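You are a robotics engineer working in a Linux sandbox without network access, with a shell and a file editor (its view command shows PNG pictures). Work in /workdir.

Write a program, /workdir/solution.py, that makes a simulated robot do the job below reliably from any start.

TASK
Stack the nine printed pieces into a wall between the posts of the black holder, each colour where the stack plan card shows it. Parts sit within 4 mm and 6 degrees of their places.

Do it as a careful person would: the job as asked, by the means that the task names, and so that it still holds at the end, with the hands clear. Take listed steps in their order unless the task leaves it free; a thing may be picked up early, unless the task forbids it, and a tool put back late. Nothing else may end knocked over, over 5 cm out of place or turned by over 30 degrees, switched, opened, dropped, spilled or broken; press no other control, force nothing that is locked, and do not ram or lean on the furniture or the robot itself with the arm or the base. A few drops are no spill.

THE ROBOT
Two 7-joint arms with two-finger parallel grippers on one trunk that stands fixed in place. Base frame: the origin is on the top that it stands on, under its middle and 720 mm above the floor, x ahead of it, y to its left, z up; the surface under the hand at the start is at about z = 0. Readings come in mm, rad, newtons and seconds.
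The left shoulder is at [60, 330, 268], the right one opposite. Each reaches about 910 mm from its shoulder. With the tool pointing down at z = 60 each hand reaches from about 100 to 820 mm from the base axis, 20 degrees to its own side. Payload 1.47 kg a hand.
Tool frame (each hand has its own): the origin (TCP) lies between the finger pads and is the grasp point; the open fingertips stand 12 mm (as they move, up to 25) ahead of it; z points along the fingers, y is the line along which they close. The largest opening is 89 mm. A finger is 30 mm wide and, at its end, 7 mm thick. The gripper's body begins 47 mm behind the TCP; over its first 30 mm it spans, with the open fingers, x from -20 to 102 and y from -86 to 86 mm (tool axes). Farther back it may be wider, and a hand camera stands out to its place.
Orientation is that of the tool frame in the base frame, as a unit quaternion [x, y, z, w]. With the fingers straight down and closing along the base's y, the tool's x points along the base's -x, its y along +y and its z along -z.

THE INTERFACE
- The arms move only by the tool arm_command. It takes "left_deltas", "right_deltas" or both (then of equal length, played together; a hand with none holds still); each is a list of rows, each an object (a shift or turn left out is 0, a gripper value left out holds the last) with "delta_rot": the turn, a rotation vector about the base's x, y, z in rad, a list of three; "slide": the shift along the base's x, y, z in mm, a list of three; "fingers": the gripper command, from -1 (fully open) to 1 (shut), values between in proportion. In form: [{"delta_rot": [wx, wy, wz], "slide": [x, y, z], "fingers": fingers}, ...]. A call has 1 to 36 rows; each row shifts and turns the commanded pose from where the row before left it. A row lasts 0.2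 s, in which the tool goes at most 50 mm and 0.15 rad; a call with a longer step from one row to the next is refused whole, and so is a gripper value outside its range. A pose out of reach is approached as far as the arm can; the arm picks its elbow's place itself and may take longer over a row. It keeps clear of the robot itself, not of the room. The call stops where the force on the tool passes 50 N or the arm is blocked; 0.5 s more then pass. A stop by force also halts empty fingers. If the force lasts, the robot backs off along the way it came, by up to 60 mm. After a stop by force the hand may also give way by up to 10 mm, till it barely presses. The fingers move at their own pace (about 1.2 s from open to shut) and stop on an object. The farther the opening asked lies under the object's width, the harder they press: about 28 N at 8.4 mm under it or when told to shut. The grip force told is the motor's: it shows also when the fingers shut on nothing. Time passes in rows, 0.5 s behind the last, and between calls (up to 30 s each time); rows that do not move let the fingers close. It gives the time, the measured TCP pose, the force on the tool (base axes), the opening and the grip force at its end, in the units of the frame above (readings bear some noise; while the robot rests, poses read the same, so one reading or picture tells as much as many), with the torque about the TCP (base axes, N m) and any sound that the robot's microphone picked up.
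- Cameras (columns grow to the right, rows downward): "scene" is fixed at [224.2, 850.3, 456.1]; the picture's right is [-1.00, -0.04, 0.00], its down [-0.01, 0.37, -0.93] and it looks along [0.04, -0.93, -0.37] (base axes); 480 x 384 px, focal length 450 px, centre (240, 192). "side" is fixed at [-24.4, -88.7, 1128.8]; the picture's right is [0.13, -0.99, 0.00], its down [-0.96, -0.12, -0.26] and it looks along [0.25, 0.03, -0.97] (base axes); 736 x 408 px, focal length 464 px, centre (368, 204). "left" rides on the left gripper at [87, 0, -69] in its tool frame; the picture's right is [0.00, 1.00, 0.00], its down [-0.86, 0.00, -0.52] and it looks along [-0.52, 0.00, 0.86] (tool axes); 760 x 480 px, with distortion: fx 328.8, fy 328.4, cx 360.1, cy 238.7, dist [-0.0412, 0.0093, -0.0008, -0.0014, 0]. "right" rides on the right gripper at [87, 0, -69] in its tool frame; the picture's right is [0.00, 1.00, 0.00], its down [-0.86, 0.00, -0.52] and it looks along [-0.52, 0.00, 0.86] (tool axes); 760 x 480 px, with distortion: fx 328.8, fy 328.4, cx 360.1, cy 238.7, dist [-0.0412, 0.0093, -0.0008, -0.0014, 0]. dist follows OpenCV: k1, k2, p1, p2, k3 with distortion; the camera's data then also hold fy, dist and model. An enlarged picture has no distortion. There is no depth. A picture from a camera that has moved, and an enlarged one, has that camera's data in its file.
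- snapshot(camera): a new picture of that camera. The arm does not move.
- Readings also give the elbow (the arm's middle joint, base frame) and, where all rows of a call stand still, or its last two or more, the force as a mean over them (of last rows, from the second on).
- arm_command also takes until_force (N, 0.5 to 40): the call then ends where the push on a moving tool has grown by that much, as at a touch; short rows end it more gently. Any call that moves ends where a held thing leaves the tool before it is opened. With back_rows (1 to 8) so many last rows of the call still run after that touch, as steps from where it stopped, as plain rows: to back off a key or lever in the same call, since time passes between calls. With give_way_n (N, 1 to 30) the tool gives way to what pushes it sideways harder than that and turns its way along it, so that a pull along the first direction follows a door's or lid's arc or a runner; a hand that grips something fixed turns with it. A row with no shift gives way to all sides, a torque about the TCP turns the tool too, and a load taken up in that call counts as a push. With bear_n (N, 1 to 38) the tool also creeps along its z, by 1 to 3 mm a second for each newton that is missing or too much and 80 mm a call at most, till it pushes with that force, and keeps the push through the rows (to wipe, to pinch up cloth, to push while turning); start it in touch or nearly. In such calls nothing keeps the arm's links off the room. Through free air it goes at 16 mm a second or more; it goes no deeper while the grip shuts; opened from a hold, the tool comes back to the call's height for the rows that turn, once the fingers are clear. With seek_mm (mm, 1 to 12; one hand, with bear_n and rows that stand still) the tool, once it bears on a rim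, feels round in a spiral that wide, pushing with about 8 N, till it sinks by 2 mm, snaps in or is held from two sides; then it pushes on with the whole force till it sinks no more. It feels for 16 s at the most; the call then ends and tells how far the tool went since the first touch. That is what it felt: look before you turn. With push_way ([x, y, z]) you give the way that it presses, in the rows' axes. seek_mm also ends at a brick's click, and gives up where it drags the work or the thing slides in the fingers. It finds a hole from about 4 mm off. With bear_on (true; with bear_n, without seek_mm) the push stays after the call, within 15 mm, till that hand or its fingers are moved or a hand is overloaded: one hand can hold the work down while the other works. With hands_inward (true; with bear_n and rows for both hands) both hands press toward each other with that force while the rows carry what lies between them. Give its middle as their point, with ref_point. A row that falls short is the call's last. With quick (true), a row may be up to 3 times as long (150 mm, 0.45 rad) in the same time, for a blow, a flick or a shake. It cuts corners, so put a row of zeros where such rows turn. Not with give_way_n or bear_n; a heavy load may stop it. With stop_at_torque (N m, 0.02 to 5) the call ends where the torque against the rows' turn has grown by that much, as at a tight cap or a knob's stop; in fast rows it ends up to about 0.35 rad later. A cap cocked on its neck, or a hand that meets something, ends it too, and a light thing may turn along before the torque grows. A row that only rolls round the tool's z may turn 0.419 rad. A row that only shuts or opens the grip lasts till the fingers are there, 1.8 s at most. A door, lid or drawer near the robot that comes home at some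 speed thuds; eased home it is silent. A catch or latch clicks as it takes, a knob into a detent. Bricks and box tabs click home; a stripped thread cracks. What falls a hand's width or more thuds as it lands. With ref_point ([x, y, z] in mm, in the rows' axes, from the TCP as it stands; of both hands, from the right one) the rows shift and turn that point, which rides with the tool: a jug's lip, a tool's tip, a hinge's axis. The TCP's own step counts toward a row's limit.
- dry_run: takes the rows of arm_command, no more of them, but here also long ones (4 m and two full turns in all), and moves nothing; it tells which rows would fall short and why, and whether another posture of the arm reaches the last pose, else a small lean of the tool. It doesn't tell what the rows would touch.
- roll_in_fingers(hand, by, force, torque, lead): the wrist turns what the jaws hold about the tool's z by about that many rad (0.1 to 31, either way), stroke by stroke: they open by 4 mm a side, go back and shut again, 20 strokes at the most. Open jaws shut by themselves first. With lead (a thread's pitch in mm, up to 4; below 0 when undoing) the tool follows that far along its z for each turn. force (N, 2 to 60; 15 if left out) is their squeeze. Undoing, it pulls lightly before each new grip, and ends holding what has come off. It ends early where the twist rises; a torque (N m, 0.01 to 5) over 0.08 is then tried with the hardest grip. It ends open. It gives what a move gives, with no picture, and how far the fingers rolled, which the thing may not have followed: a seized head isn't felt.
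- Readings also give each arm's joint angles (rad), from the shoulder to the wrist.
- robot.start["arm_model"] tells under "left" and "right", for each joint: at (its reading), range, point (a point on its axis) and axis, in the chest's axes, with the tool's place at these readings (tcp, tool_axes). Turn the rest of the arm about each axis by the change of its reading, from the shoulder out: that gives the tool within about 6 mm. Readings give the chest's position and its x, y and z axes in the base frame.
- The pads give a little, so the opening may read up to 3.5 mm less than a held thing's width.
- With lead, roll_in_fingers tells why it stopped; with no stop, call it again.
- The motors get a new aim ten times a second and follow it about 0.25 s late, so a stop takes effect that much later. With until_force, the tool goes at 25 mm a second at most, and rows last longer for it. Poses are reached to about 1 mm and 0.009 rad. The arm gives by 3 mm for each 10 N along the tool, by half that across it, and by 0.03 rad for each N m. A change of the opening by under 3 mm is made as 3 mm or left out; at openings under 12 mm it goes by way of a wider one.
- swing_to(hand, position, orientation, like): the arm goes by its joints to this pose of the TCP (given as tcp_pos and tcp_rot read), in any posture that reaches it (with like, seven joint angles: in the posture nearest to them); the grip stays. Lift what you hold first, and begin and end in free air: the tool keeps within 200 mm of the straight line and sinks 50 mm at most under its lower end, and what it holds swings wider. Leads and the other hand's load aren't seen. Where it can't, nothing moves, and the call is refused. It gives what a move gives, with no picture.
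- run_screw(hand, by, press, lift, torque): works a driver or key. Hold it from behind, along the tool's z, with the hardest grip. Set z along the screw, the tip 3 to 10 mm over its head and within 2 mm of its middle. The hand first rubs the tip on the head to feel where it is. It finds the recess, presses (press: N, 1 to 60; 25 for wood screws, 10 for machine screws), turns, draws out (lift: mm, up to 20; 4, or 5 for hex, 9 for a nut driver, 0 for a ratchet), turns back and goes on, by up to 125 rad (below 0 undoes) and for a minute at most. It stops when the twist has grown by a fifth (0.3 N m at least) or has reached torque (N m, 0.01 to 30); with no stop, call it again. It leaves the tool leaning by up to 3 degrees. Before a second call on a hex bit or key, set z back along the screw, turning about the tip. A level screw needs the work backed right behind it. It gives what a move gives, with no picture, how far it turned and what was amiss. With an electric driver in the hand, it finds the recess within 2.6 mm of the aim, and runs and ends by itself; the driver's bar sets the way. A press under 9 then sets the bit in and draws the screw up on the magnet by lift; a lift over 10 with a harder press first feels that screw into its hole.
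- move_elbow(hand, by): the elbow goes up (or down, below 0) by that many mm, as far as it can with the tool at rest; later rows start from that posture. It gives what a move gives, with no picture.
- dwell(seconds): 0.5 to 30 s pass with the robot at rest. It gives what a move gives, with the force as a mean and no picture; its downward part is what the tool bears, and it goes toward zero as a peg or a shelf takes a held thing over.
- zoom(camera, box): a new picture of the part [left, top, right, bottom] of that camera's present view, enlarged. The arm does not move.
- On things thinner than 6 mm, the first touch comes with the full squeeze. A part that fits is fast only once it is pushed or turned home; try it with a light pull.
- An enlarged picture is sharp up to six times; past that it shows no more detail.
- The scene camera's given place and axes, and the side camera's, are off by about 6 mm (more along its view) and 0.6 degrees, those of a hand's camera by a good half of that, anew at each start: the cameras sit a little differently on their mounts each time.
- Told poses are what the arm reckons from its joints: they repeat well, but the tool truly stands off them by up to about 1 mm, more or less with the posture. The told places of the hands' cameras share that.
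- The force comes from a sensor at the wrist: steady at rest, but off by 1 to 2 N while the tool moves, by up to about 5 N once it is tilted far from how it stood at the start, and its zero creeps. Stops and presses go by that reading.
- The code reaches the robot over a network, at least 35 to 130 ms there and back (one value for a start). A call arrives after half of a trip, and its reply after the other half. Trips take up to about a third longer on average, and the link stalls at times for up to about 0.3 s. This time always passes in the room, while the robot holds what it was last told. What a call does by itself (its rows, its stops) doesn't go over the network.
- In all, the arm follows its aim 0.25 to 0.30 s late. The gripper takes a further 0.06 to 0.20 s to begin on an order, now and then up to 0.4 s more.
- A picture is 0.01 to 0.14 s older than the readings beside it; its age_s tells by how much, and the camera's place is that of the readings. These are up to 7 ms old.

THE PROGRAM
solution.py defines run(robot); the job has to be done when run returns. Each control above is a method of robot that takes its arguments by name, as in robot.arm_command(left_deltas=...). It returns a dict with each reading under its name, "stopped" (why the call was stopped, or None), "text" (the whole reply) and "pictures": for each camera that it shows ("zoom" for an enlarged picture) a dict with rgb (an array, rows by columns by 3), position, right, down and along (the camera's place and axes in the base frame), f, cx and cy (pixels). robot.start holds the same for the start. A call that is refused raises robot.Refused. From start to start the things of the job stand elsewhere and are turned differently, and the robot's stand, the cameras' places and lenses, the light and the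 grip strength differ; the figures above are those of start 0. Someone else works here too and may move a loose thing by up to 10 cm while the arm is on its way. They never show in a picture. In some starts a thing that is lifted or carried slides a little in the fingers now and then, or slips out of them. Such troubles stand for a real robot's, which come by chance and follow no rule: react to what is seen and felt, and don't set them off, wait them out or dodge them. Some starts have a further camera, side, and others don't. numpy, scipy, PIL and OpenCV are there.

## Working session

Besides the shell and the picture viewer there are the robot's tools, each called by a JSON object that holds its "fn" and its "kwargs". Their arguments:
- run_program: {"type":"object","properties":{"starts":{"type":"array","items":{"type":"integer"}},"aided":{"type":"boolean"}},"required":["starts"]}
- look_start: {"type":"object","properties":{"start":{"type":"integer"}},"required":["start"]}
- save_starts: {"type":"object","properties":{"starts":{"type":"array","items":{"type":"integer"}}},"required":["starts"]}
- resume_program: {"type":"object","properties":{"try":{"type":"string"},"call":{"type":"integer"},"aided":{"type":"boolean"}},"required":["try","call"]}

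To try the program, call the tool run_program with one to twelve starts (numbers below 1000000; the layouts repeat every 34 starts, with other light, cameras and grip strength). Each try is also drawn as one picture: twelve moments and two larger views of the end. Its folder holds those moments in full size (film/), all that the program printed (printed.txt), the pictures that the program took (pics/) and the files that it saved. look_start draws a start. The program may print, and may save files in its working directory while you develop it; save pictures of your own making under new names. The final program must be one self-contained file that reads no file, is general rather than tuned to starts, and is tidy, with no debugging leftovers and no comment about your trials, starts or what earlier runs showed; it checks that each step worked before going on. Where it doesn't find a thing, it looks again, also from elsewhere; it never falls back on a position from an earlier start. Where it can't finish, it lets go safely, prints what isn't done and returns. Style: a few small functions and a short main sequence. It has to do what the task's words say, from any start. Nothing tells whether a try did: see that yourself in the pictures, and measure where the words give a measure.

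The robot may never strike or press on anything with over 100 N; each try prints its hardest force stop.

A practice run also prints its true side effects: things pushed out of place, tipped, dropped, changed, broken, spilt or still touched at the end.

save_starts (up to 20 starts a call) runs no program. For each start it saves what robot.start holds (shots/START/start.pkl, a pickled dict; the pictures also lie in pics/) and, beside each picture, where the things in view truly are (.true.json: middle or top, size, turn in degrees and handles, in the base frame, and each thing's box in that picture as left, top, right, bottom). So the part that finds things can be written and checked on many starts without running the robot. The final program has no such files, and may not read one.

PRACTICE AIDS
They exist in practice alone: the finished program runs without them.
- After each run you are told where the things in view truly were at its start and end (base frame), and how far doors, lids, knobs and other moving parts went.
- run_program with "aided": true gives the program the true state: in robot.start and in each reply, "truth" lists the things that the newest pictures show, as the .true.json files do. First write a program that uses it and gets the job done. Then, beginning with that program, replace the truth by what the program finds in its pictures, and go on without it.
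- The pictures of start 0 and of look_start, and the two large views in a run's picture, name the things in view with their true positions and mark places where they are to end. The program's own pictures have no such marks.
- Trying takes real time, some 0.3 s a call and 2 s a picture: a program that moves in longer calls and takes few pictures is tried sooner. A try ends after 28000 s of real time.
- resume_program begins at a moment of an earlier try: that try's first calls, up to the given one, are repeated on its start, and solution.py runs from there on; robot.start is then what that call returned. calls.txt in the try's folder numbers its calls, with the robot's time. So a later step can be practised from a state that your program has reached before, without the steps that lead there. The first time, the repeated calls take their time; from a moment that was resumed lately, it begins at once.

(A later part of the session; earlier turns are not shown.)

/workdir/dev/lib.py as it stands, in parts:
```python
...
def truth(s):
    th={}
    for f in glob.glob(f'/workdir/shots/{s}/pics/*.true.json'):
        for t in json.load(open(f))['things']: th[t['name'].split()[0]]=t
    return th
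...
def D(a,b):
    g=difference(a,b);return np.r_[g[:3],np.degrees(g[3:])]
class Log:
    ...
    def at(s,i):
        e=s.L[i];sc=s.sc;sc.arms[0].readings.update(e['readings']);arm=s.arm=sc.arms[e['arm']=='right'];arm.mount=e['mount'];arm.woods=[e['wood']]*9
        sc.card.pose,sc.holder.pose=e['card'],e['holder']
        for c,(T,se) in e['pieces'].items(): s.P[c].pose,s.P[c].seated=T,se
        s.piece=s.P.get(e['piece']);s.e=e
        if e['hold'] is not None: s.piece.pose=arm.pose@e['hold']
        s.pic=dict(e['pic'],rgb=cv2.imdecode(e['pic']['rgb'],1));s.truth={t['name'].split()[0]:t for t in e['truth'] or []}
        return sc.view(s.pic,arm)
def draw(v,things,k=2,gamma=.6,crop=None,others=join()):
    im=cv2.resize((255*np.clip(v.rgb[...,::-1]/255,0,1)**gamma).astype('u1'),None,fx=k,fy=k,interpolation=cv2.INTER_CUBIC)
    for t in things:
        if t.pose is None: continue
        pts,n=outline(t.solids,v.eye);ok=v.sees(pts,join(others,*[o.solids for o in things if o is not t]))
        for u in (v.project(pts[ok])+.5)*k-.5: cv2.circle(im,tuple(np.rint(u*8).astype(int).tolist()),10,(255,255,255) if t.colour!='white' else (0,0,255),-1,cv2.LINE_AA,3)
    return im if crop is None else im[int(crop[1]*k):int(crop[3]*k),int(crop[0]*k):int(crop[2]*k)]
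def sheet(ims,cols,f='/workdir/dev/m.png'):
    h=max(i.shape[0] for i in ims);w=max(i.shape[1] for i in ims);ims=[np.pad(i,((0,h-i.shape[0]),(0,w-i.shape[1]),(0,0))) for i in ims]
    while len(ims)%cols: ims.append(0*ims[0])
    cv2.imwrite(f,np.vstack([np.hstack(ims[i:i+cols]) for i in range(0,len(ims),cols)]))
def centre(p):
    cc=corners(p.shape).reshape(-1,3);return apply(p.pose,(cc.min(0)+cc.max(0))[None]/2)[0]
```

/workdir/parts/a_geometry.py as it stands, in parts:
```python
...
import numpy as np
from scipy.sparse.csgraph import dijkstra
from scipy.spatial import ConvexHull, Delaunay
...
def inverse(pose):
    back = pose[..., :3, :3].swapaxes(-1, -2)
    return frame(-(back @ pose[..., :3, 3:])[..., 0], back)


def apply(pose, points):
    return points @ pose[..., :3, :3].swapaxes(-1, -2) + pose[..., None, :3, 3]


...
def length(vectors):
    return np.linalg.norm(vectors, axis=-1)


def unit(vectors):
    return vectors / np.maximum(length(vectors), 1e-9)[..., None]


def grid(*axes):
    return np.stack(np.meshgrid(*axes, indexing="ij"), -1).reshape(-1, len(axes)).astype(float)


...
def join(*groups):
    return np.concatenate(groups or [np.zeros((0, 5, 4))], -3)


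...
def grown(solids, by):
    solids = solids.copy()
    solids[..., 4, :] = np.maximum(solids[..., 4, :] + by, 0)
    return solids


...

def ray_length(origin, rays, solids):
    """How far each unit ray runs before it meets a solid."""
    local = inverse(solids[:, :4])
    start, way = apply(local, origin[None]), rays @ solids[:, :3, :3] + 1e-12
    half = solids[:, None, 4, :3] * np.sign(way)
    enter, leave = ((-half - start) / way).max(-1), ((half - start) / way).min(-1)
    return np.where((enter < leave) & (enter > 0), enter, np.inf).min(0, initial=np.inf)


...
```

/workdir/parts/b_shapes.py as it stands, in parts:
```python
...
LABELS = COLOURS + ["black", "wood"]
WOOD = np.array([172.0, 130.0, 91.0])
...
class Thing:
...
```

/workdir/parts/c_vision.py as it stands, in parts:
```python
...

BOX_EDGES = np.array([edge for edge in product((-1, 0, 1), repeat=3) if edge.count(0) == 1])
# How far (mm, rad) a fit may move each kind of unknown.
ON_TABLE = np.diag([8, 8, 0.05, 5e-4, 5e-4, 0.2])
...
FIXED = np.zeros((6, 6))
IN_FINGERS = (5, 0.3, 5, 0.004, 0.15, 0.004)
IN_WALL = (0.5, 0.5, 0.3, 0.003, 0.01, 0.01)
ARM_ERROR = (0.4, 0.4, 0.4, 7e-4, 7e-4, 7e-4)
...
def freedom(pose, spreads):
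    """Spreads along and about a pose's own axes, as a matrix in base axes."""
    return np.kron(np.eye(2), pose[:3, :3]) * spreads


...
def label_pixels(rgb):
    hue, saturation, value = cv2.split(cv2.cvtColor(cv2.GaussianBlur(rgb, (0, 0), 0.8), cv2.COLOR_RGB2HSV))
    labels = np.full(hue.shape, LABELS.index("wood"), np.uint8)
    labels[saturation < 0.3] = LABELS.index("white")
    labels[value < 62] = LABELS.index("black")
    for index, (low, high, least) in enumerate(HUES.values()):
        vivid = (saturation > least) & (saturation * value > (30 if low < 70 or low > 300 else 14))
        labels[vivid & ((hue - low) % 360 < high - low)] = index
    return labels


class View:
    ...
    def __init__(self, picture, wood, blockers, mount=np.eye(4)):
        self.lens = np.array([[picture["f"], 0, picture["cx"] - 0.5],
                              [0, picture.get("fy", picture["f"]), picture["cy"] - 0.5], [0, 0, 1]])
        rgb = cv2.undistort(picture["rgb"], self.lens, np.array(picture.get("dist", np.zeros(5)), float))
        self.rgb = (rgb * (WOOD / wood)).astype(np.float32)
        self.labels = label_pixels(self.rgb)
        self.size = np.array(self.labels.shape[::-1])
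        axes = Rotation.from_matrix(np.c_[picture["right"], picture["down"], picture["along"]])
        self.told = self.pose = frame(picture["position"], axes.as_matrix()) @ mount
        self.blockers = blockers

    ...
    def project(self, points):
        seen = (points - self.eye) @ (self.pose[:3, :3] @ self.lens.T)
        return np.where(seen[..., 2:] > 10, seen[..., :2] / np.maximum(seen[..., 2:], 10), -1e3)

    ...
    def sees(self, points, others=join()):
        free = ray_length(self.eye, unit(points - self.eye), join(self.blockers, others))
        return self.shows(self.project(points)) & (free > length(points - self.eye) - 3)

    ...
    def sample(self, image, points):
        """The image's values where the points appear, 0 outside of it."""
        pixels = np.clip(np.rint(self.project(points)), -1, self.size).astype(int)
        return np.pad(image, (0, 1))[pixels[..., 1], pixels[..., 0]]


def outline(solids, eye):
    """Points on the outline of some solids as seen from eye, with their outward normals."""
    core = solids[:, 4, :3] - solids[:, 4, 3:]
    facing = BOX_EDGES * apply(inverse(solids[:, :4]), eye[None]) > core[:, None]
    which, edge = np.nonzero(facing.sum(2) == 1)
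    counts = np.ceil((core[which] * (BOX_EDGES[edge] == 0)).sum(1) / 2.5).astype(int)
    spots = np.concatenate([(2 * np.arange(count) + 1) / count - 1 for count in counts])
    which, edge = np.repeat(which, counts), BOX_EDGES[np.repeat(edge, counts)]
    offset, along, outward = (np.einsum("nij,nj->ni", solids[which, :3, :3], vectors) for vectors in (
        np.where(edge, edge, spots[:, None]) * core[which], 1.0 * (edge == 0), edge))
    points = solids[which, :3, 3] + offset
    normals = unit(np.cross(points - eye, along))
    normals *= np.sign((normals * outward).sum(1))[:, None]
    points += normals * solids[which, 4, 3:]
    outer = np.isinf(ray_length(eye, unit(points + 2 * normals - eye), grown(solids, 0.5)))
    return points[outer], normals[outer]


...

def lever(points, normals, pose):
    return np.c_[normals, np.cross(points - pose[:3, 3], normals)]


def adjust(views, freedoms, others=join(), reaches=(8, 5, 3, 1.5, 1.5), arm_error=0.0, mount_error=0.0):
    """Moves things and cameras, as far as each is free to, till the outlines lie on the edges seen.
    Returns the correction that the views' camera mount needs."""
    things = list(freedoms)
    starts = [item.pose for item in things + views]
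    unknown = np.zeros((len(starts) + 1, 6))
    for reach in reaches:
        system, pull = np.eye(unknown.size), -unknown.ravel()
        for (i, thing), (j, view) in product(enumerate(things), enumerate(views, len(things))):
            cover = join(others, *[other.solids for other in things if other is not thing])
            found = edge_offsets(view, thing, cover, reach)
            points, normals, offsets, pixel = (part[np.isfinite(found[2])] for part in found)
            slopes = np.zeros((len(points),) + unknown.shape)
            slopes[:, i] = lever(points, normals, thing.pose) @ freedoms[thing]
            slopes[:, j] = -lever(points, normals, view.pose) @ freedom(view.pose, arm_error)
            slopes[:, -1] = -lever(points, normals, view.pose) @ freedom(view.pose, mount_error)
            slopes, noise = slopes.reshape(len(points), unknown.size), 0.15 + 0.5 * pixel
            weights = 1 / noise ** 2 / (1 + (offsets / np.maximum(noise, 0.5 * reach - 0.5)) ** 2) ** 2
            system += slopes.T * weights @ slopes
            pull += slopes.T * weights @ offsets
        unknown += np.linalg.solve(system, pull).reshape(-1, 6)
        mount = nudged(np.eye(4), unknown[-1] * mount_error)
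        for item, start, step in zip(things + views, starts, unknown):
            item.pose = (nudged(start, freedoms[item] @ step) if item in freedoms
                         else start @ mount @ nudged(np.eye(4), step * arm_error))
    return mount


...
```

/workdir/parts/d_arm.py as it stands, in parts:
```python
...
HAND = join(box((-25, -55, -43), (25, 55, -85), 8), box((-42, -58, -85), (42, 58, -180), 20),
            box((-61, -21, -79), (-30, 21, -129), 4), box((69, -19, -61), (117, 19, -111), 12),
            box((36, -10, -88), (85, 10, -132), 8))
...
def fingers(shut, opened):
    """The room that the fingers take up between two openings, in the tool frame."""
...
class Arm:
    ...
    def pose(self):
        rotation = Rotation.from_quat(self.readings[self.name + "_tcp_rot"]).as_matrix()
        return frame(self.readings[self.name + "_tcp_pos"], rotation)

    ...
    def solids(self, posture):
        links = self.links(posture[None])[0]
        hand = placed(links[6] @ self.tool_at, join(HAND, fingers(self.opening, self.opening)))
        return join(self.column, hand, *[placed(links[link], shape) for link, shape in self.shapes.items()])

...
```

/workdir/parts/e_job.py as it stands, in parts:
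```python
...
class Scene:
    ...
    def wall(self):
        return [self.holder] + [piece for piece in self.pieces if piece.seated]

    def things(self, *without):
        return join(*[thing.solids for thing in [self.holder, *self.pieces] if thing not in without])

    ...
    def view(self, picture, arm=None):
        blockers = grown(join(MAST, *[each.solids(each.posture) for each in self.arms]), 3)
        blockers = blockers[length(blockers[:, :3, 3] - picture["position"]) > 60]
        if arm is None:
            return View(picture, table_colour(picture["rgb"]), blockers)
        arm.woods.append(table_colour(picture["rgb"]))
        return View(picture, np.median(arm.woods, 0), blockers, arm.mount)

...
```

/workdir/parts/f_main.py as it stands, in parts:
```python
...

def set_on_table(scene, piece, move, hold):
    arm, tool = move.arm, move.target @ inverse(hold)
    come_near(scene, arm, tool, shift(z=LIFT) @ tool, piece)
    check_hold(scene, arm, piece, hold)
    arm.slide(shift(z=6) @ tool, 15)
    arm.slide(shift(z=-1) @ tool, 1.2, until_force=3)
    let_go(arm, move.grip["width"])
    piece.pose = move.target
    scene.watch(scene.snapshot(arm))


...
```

View /workdir/dev/m.png

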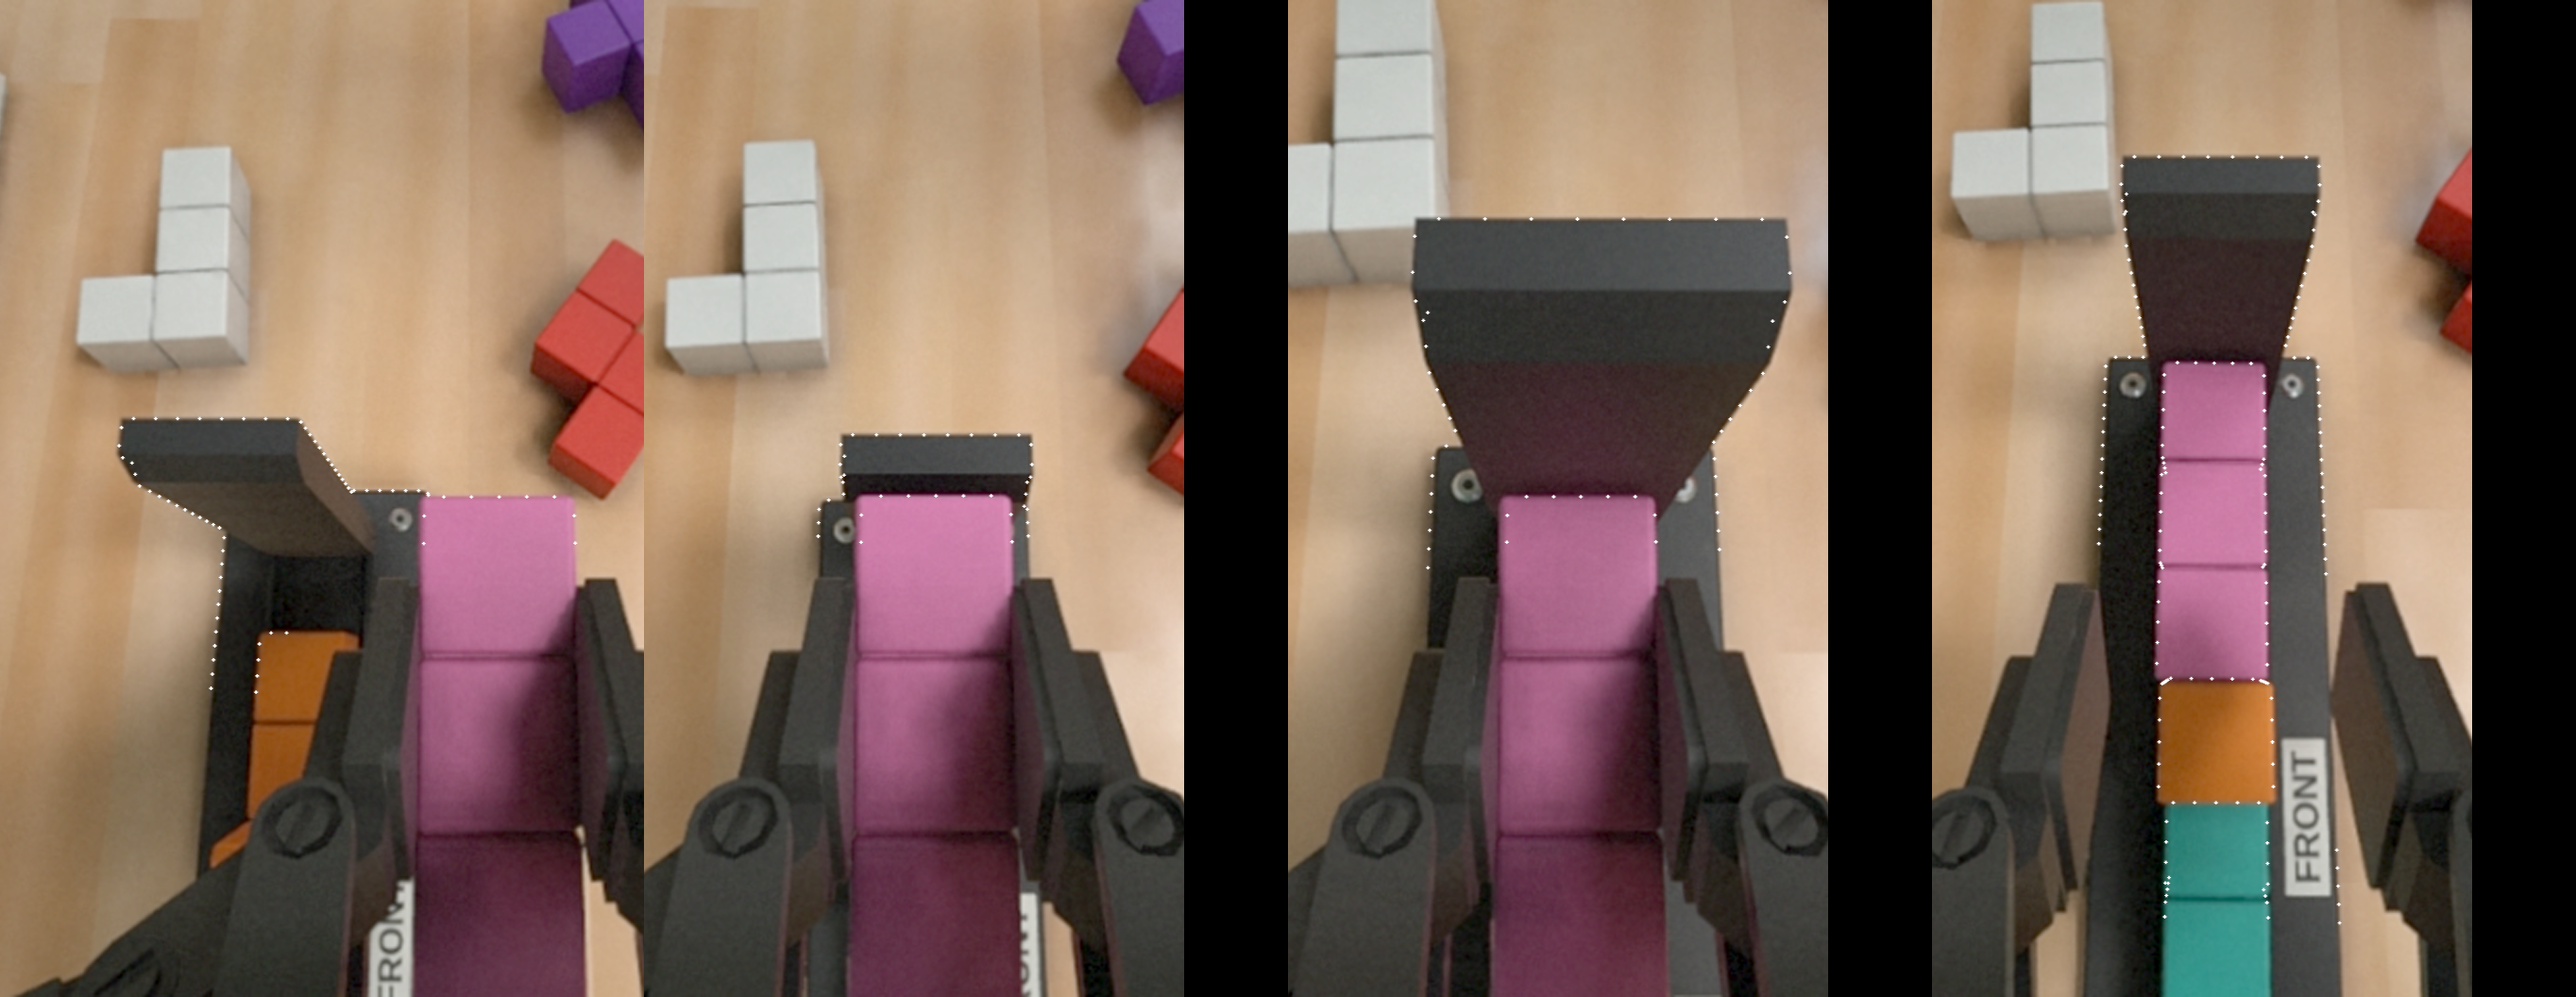

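```bash
cd /workdir; python - <<'E'
p='parts/c_vision.py';s=open(p).read()
a=s.index('def outline');b=s.index('def lever')
s=s[:a]+'''def edges(solids, eye):
    """Points on the edges of some solids that show from eye, their normals across the view and their kinds."""
    core = solids[:, 4, :3] - solids[:, 4, 3:]
    which, edge = grid(range(len(solids)), range(len(BOX_EDGES))).astype(int).T
    counts = np.ceil((core[which] * abs(BOX_EDGES[edge, 2])).sum(1) / 2.5).astype(int)
    spots = np.concatenate([(2 * np.arange(count) + 1) / count - 1 for count in counts])[:, None]
    which, edge = np.repeat(which, counts), BOX_EDGES[np.repeat(edge, counts)]
    axes, radius = solids[which, :3, :3].swapaxes(1, 2), solids[which, 4, 3:]
    points = solids[which, :3, 3] + (((edge[:, 0] + edge[:, 1] + spots * edge[:, 2]) * core[which])[:, None] @ axes)[:, 0]
    faces, along = edge[:, :2] @ axes, (edge @ axes)[:, 2]
    covered = is_inside(points[:, None] + 3 * faces - faces[:, ::-1], solids)
    facing = ((faces * (eye - points)[:, None]).sum(2) > radius) & ~covered
    normals = unit(np.cross(points - eye, along))
    normals *= np.where((normals * faces.sum(1)).sum(1) < 0, -1, 1)[:, None]
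    kinds = np.select([covered.any(1), facing.all(1)], [GROOVE, CREASE], OUTLINE)
    groove = (faces * np.where(covered, 1.5, 0.3)[..., None]).sum(1)
    points = points + radius * np.choose(kinds[:, None], [normals, unit(faces.sum(1)), groove])
    shown = facing.any(1) & (ray_length(eye, unit(points - eye), grown(solids, -0.8)) > length(points - eye) - 2)
    points, normals, kinds = points[shown], normals[shown], kinds[shown]
    backed = np.isfinite(ray_length(eye, unit(points + 2 * normals - eye), grown(solids, 0.5)))
    return points, normals, np.where(backed & (kinds == OUTLINE), CREASE, kinds)


def edge_offsets(view, thing, others, reach):
    """The visible edge points and normals, how far along each normal the picture has that edge
    (NaN where it has none within reach), and how exactly that can be told."""
    points, normals, kinds = edges(thing.solids, view.eye)
    seen = view.sees(points, others) & view.sees(points - 2 * normals, others)
    seen &= (kinds == OUTLINE) | (thing.colour != "black") & view.sees(points + 2 * normals, others)
    points, normals, kinds = points[seen], normals[seen], kinds[seen, None]
    pixel = (points - view.eye) @ view.pose[:3, 2] / view.lens[0, 0]
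    if not seen.any():
        return points, normals, pixel, pixel
    span = int(min(reach / pixel.min(), 60)) + 7
    steps = np.arange(-span, span + 0.1, 0.5)
    spans = np.outer(pixel, steps)
    where = view.project(points[:, None] + spans[..., None] * normals[:, None]).astype(np.float32)
    own = cv2.remap(view.labels, where, None, cv2.INTER_NEAREST, borderMode=cv2.BORDER_REPLICATE) == LABELS.index(thing.colour)
    colours = cv2.remap(view.rgb, where, None, cv2.INTER_LINEAR, borderMode=cv2.BORDER_REPLICATE)
    step = length(gaussian_filter1d(colours, 1, axis=1, order=1))
    valley = 4 * gaussian_filter1d(length(colours), 2, order=2, truncate=6).clip(0)
    strength = np.where(kinds == GROOVE, valley, step)
    contrast = strength / (gaussian_filter1d(length(colours), 4) + 60) / FAINTEST_EDGE
    ending = -gaussian_filter1d(1.0 * own, 3, order=1) * (kinds == OUTLINE)
    peaks = (strength == maximum_filter1d(strength, 7)) & (contrast > 1) & (abs(spans) < np.maximum(reach, 2.5 * pixel)[:, None])
    scores = np.where(peaks, -1 / np.maximum(contrast, 1) + 6 * ending - 0.5 * abs(spans) / reach, -np.inf)
    weights = strength ** 3 * (abs(steps - steps[scores.argmax(1), None]) <= 2) + 1e-9
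    offsets = (weights * spans).sum(1) / weights.sum(1)
    return points, normals, np.where(peaks.any(1), offsets, np.nan), np.where(kinds[:, 0] == OUTLINE, 0.15, 0.4) + 0.5 * pixel


def support(view, thing, others):
    """The share of a thing's visible edge points that the picture bears out, and how many there are."""
    points, normals, offsets, noise = edge_offsets(view, thing, others, 1.5)
    if not len(points):
        return 0.0, 0
    own = view.sample(view.labels, points - 3 * normals) == LABELS.index(thing.colour)
    return min((abs(offsets) < 2 * noise).mean(), 2 * own.mean()), len(points)


'''+s[b:]
s=s.replace('''BOX_EDGES = np.array([edge for edge in product((-1, 0, 1), repeat=3) if edge.count(0) == 1])
''','''# Each edge of a box: the normals of the two faces that meet there, and its direction.
BOX_EDGES = np.array([np.roll(np.diag([*signs, 1]), axis, 1) for signs in product((-1, 1), repeat=2) for axis in range(3)])
OUTLINE, CREASE, GROOVE = range(3)
FAINTEST_EDGE = 0.008
''')
s=s.replace("IN_FINGERS = (5, 0.3, 5, 0.004, 0.15, 0.004)","IN_FINGERS = (4, 1.5, 4, 0.006, 0.08, 0.006)")
s=s.replace("points, normals, offsets, pixel = (part","points, normals, offsets, noise = (part").replace("slopes, noise = slopes.reshape(len(points), unknown.size), 0.15 + 0.5 * pixel","slopes = slopes.reshape(len(points), unknown.size)")
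s=s.replace("cv2.cvtColor(cv2.GaussianBlur(rgb, (0, 0), 0.8), cv2.COLOR_RGB2HSV)","cv2.cvtColor(rgb, cv2.COLOR_RGB2HSV)").replace("self.rgb = (rgb * (WOOD / wood)).astype(np.float32)","self.rgb = cv2.GaussianBlur((rgb * (WOOD / wood)).astype(np.float32), (0, 0), 0.7)")
open(p,'w').write(s)
p='parts/a_geometry.py';s=open(p).read()
s=s.replace("from scipy.sparse","from scipy.ndimage import gaussian_filter1d, maximum_filter1d\nfrom scipy.sparse")
s=s.replace('''def ray_length''','''def is_inside(points, solids):
    local = apply(inverse(solids[:, :4]), points.reshape(-1, 3))
    return (abs(local) < solids[:, None, 4, :3]).all(2).any(0).reshape(points.shape[:-1])


def ray_length''')
open(p,'w').write(s)
p='parts/d_arm.py';s=open(p).read()
s=s.replace("join(HAND, fingers(self.opening, self.opening)))","join(HAND, fingers(self.opening + 9, self.opening)))")
open(p,'w').write(s)
p='dev/lib.py';s=open(p).read()
a=s.index("        pts,n=outline");b=s.index("    return im if crop")
s=s[:a]+'''        pts,n,off,noise=edge_offsets(v,t,join(others,*[o.solids for o in things if o is not t]),1.5)
        for u,o,z in zip((v.project(pts)+.5)*k-.5,off,noise): cv2.circle(im,tuple(np.rint(u*8).astype(int).tolist()),10,((255,255,255) if t.colour!='white' else (255,0,0)) if abs(o)<2*z else (0,0,0) if o!=o else (0,0,255),-1,cv2.LINE_AA,3)
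'''+s[b:]
open(p,'w').write(s)
E
cat > dev/t4.py <<'E'
from lib import *
np.set_printoptions(precision=1)
ims=[]
for st in(0,4):
  g=Log(8,st)
  for i,e in enumerate(g.L):
    if 'check_hold' not in e['where']: continue
    v=g.at(i);sc=g.sc;p=g.piece;arm=g.arm;w='wall' in e['where']
    fr={t:FIXED if t is sc.holder else freedom(t.pose,IN_WALL) for t in sc.wall() if w}
    fr[p]=freedom(arm.pose,IN_FINGERS);t=time.time()
    adjust([v],fr,arm_error=np.array(ARM_ERROR)*w,reaches=(8,5,3,2,1.5,1.5))
    h=inverse(arm.pose)@v.told@inverse(v.pose)@p.pose
    print(st,i,'W' if w else 't',p.colour[:3],arm.name[0],D(e['hold'],h),centre(p)-g.truth[p.colour]['centre'],'%.2f %d'%support(v,p,join()),'%.1fs'%(time.time()-t))
    if w and 'wall' not in g.L[i-1]['where']: ims.append(draw(v,list(fr),2,crop=(240,130,480,480)))
sheet(ims,4)
E
python dev/t4.py
```

```text
0 7 t tea l [-0.  -0.1  1.5  0.1  0.1 -0.2] [-0.1 -0.7  0.3] 0.97 73 0.0s
0 11 t tea l [ 0.8  0.8 -0.4  0.2 -0.5 -0. ] [-0.6 -1.3  0.2] 1.00 73 0.0s
0 14 t tea l [-1.9 -0.9  1.3 -0.1 -1.4 -0.3] [-0.3 -0.1  0.8] 0.94 95 0.0s
0 17 W tea l [ 0.9  1.5 -1.   0.1  0.3 -0.3] [-1.2 -1.9  1.7] 0.99 95 0.2s
0 18 W tea l [ 1.   1.7 -1.6  0.1  0.2 -0.2] [-0.  -1.8  1.5] 0.97 95 0.2s
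0 19 W tea l [ 1.3  1.6 -1.6  0.1  0.3 -0.2] [ 0.1 -1.8  1.6] 1.00 95 0.2s
0 22 t ora l [-0.3 -0.3 -0.8 -0.   0.4 -0. ] [-0.9  0.1  0.3] 0.95 74 0.0s
0 25 t ora r [ 0.6 -0.4  0.2 -0.2 -0.5 -0.1] [-0.8  0.9  0.1] 0.96 110 0.0s
0 28 W ora r [ 0.1 -0.9 -0.4 -0.1 -0.2 -0.1] [0.1 0.6 1.5] 1.00 55 0.2s
0 29 W ora r [ 0.8 -0.7 -1.3  0.  -0.2 -0.1] [0.3 1.1 1.5] 0.98 55 0.2s
0 30 W ora r [ 0.6 -1.  -1.1  0.1  0.7 -0. ] [-0.4  1.4  0.7] 0.75 55 0.2s
0 33 t pin r [ 0.6 -0.3 -0.5 -0.1 -1.2  0.1] [-0.7 -1.6 -0.7] 0.95 91 0.0s
0 36 W pin r [ 1.6 -0.7 -1.4 -0.1 -2.   0.1] [0.7 2.3 1.6] 0.89 64 0.3s
0 37 W pin r [-0.1 -0.4 -0.2  0.1 -1.6 -0. ] [-0.1  2.9  0.1] 0.90 69 0.2s
0 38 W pin r [ 2.3 -0.8 -0.3 -0.   3.9  0. ] [ 0.  -0.3  0. ] 0.82 49 0.2s
4 12 t tea l [ 0.8  0.4  0.1  0.1 -1.3 -0. ] [-0.4 -1.2 -0.2] 0.93 67 0.0s
4 15 W tea l [ 0.3  0.5 -1.8 -0.1 -1.4  0.3] [-0.   1.2  1.6] 0.91 67 0.2s
4 16 W tea l [ 1.   0.7 -2.9 -0.  -2.2  0.1] [0.4 0.6 2.3] 0.88 65 0.2s
4 17 W tea l [ 1.1  0.4 -2.7 -0.  -2.6  0.1] [0.9 0.2 2. ] 0.91 65 0.2s
4 20 t ora l [-0.  -0.3 -0.4 -0.1 -1.  -0.1] [-1.  -1.2 -0. ] 0.92 101 0.0s
4 23 W ora l [ 0.2 -2.7 -0.7 -0.2  0.1  0.1] [-0.4  0.8  0.5] 0.88 64 0.2s
4 24 W ora l [ 0.1 -2.5 -0.7 -0.1 -0.1  0.1] [0.2 0.  1. ] 0.98 64 0.2s
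4 25 W ora l [ 0.3 -3.  -0.8 -0.1  0.   0.1] [-0.1  0.   0.9] 0.95 64 0.2s
4 28 t pin r [ 0.4  0.4 -1.1 -0.2 -0.7  0.3] [0.7 0.  0.2] 0.99 84 0.0s
4 31 W pin l [ 0.4  0.4  0.6 -0.1 -0.   0.1] [ 0.1  0.9 -0.6] 0.94 69 0.3s
4 32 W pin l [ 0.5  0.1  1.3 -0.   0.8  0.1] [-0.9 -0.6 -0.8] 0.94 51 0.2s
4 33 W pin l [ 0.4  0.3 -0.6 -0.  -2.7  0.2] [-0.1  2.1 -0.6] 0.85 71 0.2s
4 36 t pur r [ 0.5 -0.3 -1.   0.  -1.3 -0. ] [ 0.8 -0.5  0.2] 0.43 69 0.0s
4 42 W pur l [ 2.8 -0.5 -0.3 -0.2  2.6  0.2] [ 0.3 -0.6  1. ] 0.92 61 0.3s
4 43 W pur l [ 3.3  0.  -0.9 -0.3  1.8  0.2] [ 0.4 -1.5  1.1] 0.87 61 0.3s
4 44 W pur l [ 3.2 -0.1 -0.7 -0.3  1.8  0.2] [ 0.6 -1.5  1. ] 0.92 59 0.3s
4 49 t red r [ 1.3 -0.9 -0.8 -0.3 -0.1  0.4] [ 0.4  0.3 -0.1] 0.94 103 0.0s
4 56 W red l [-1.9 -2.  -0.6 -0.   1.4  0. ] [ 0.2 -0.3  0.1] 0.95 65 0.4s
4 57 W red l [-1.4 -1.8 -0.7 -0.1  1.2  0. ] [-0.  -0.  -0.5] 0.94 64 0.3s
4 58 W red l [-1.4 -1.9 -0.9  0.  -1.2 -0.1] [-0.1 -0.4 -0.2] 0.89 65 0.3s
4 61 t gre l [-0.   0.   0.6 -0.7 -0.4  0.7] [-0.9 -0.7  0.3] 0.95 99 0.0s
```

View /workdir/dev/m.png

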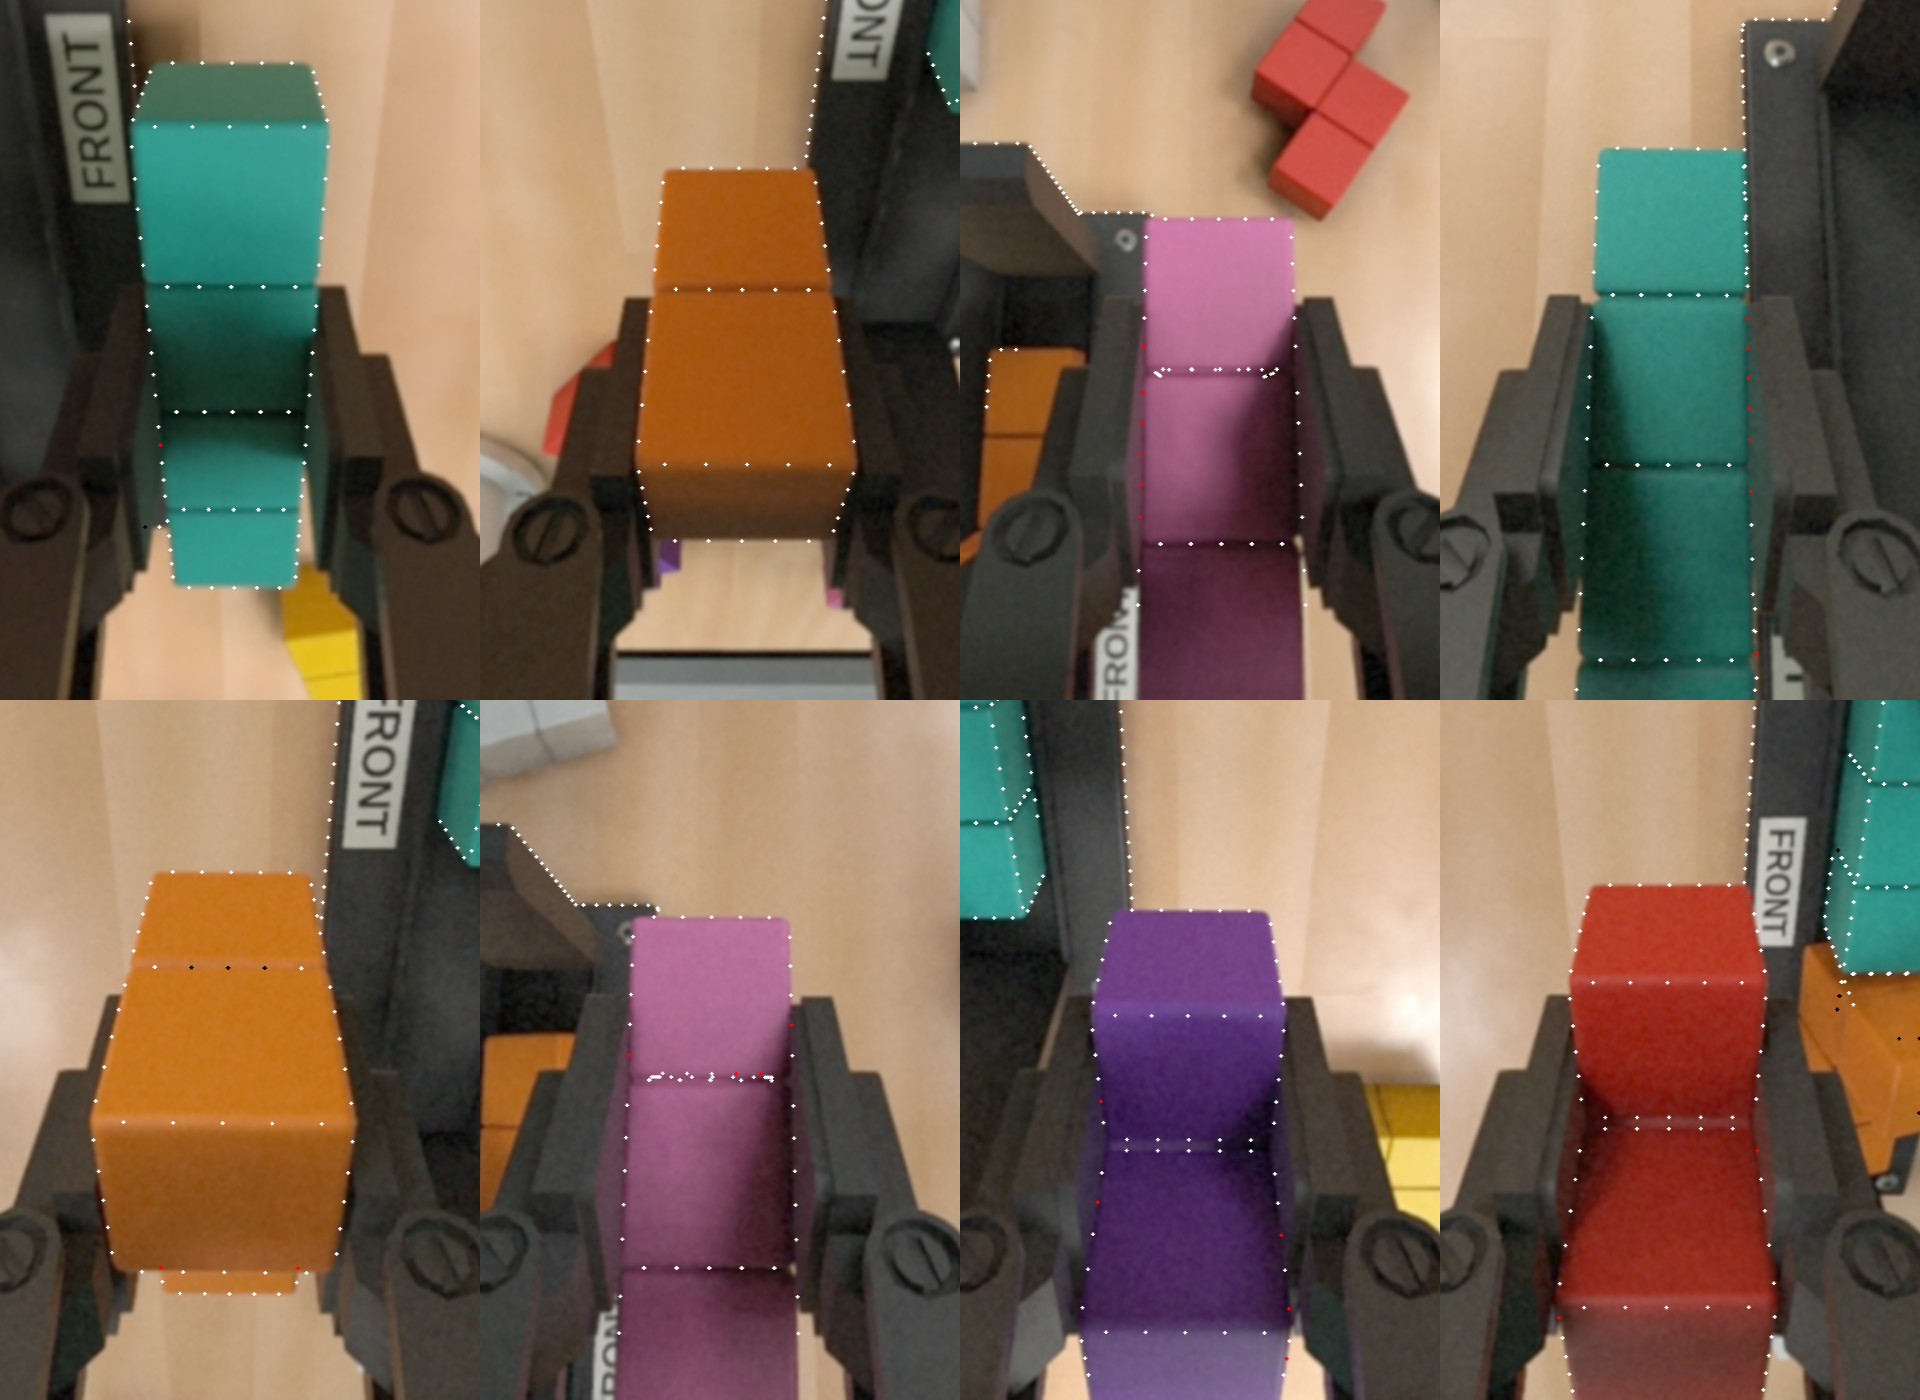

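```bash
cd /workdir; cat > dev/t6.py <<'E'
from lib import *
np.set_printoptions(precision=2)
data=[]
for st in(0,4):
  g=Log(8,st)
  for i,e in enumerate(g.L):
    if e['where'] in('pick','set_on_table') and i<64:
        v=g.at(i);p=g.piece;t=Thing(p.colour,p.shape,p.pose);adjust([v],{t:ON_TABLE})
        s=support(v,t,g.sc.things(p))
        if s[0]>.8: data.append((v,t,g.sc.things(p)))
        else: print('weak',st,i,p.colour,s)
print(len(data))
for size in(27,27.2,27.4,27.6):
  for r in(.5,1,1.5):
    res=[];dz=[]
    for v,t,o in data:
        u=Thing(t.colour,t.shape.copy(),t.pose);u.shape[:,4]=[size/2]*3+[r]
        adjust([v],{u:np.diag([8,8,8,1e-3,1e-3,.1])},o,reaches=(2,1.5,1.5));dz.append(u.pose[2,3]-t.pose[2,3]-(size-27)/2)
        pts,n,off,noise=edge_offsets(v,u,o,1.5);res.append(np.log1p((off/noise)[np.isfinite(off)]**2*4).mean())
    print(size,r,'%.3f'%np.mean(res),'dz %.2f +- %.2f'%(np.mean(dz),np.std(dz)))
ims=[]
for st,i,c in((4,58,(300,30,460,170)),(4,13,(10,10,240,170)),(4,20,(140,170,420,310)),(0,25,(250,130,480,330))):
    v=Log(8,st).at(i);ims.append(draw(v,[],4,crop=c))
sheet(ims,2)
E
python dev/t6.py
```

```text
weak 4 35 purple (np.float64(0.656), 125)
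weak 4 47 red (np.float64(0.0), 120)
35
27 0.5 0.569 dz -0.00 +- 0.34
27 1 0.544 dz 0.43 +- 0.40
27 1.5 0.610 dz 0.79 +- 0.59
27.2 0.5 0.578 dz -0.54 +- 0.50
27.2 1 0.580 dz -0.15 +- 0.43
27.2 1.5 0.639 dz 0.20 +- 0.51
27.4 0.5 0.625 dz -1.07 +- 0.70
27.4 1 0.647 dz -0.71 +- 0.54
27.4 1.5 0.694 dz -0.38 +- 0.51
27.6 0.5 0.718 dz -1.60 +- 0.90
27.6 1 0.738 dz -1.26 +- 0.70
27.6 1.5 0.786 dz -0.94 +- 0.59
```

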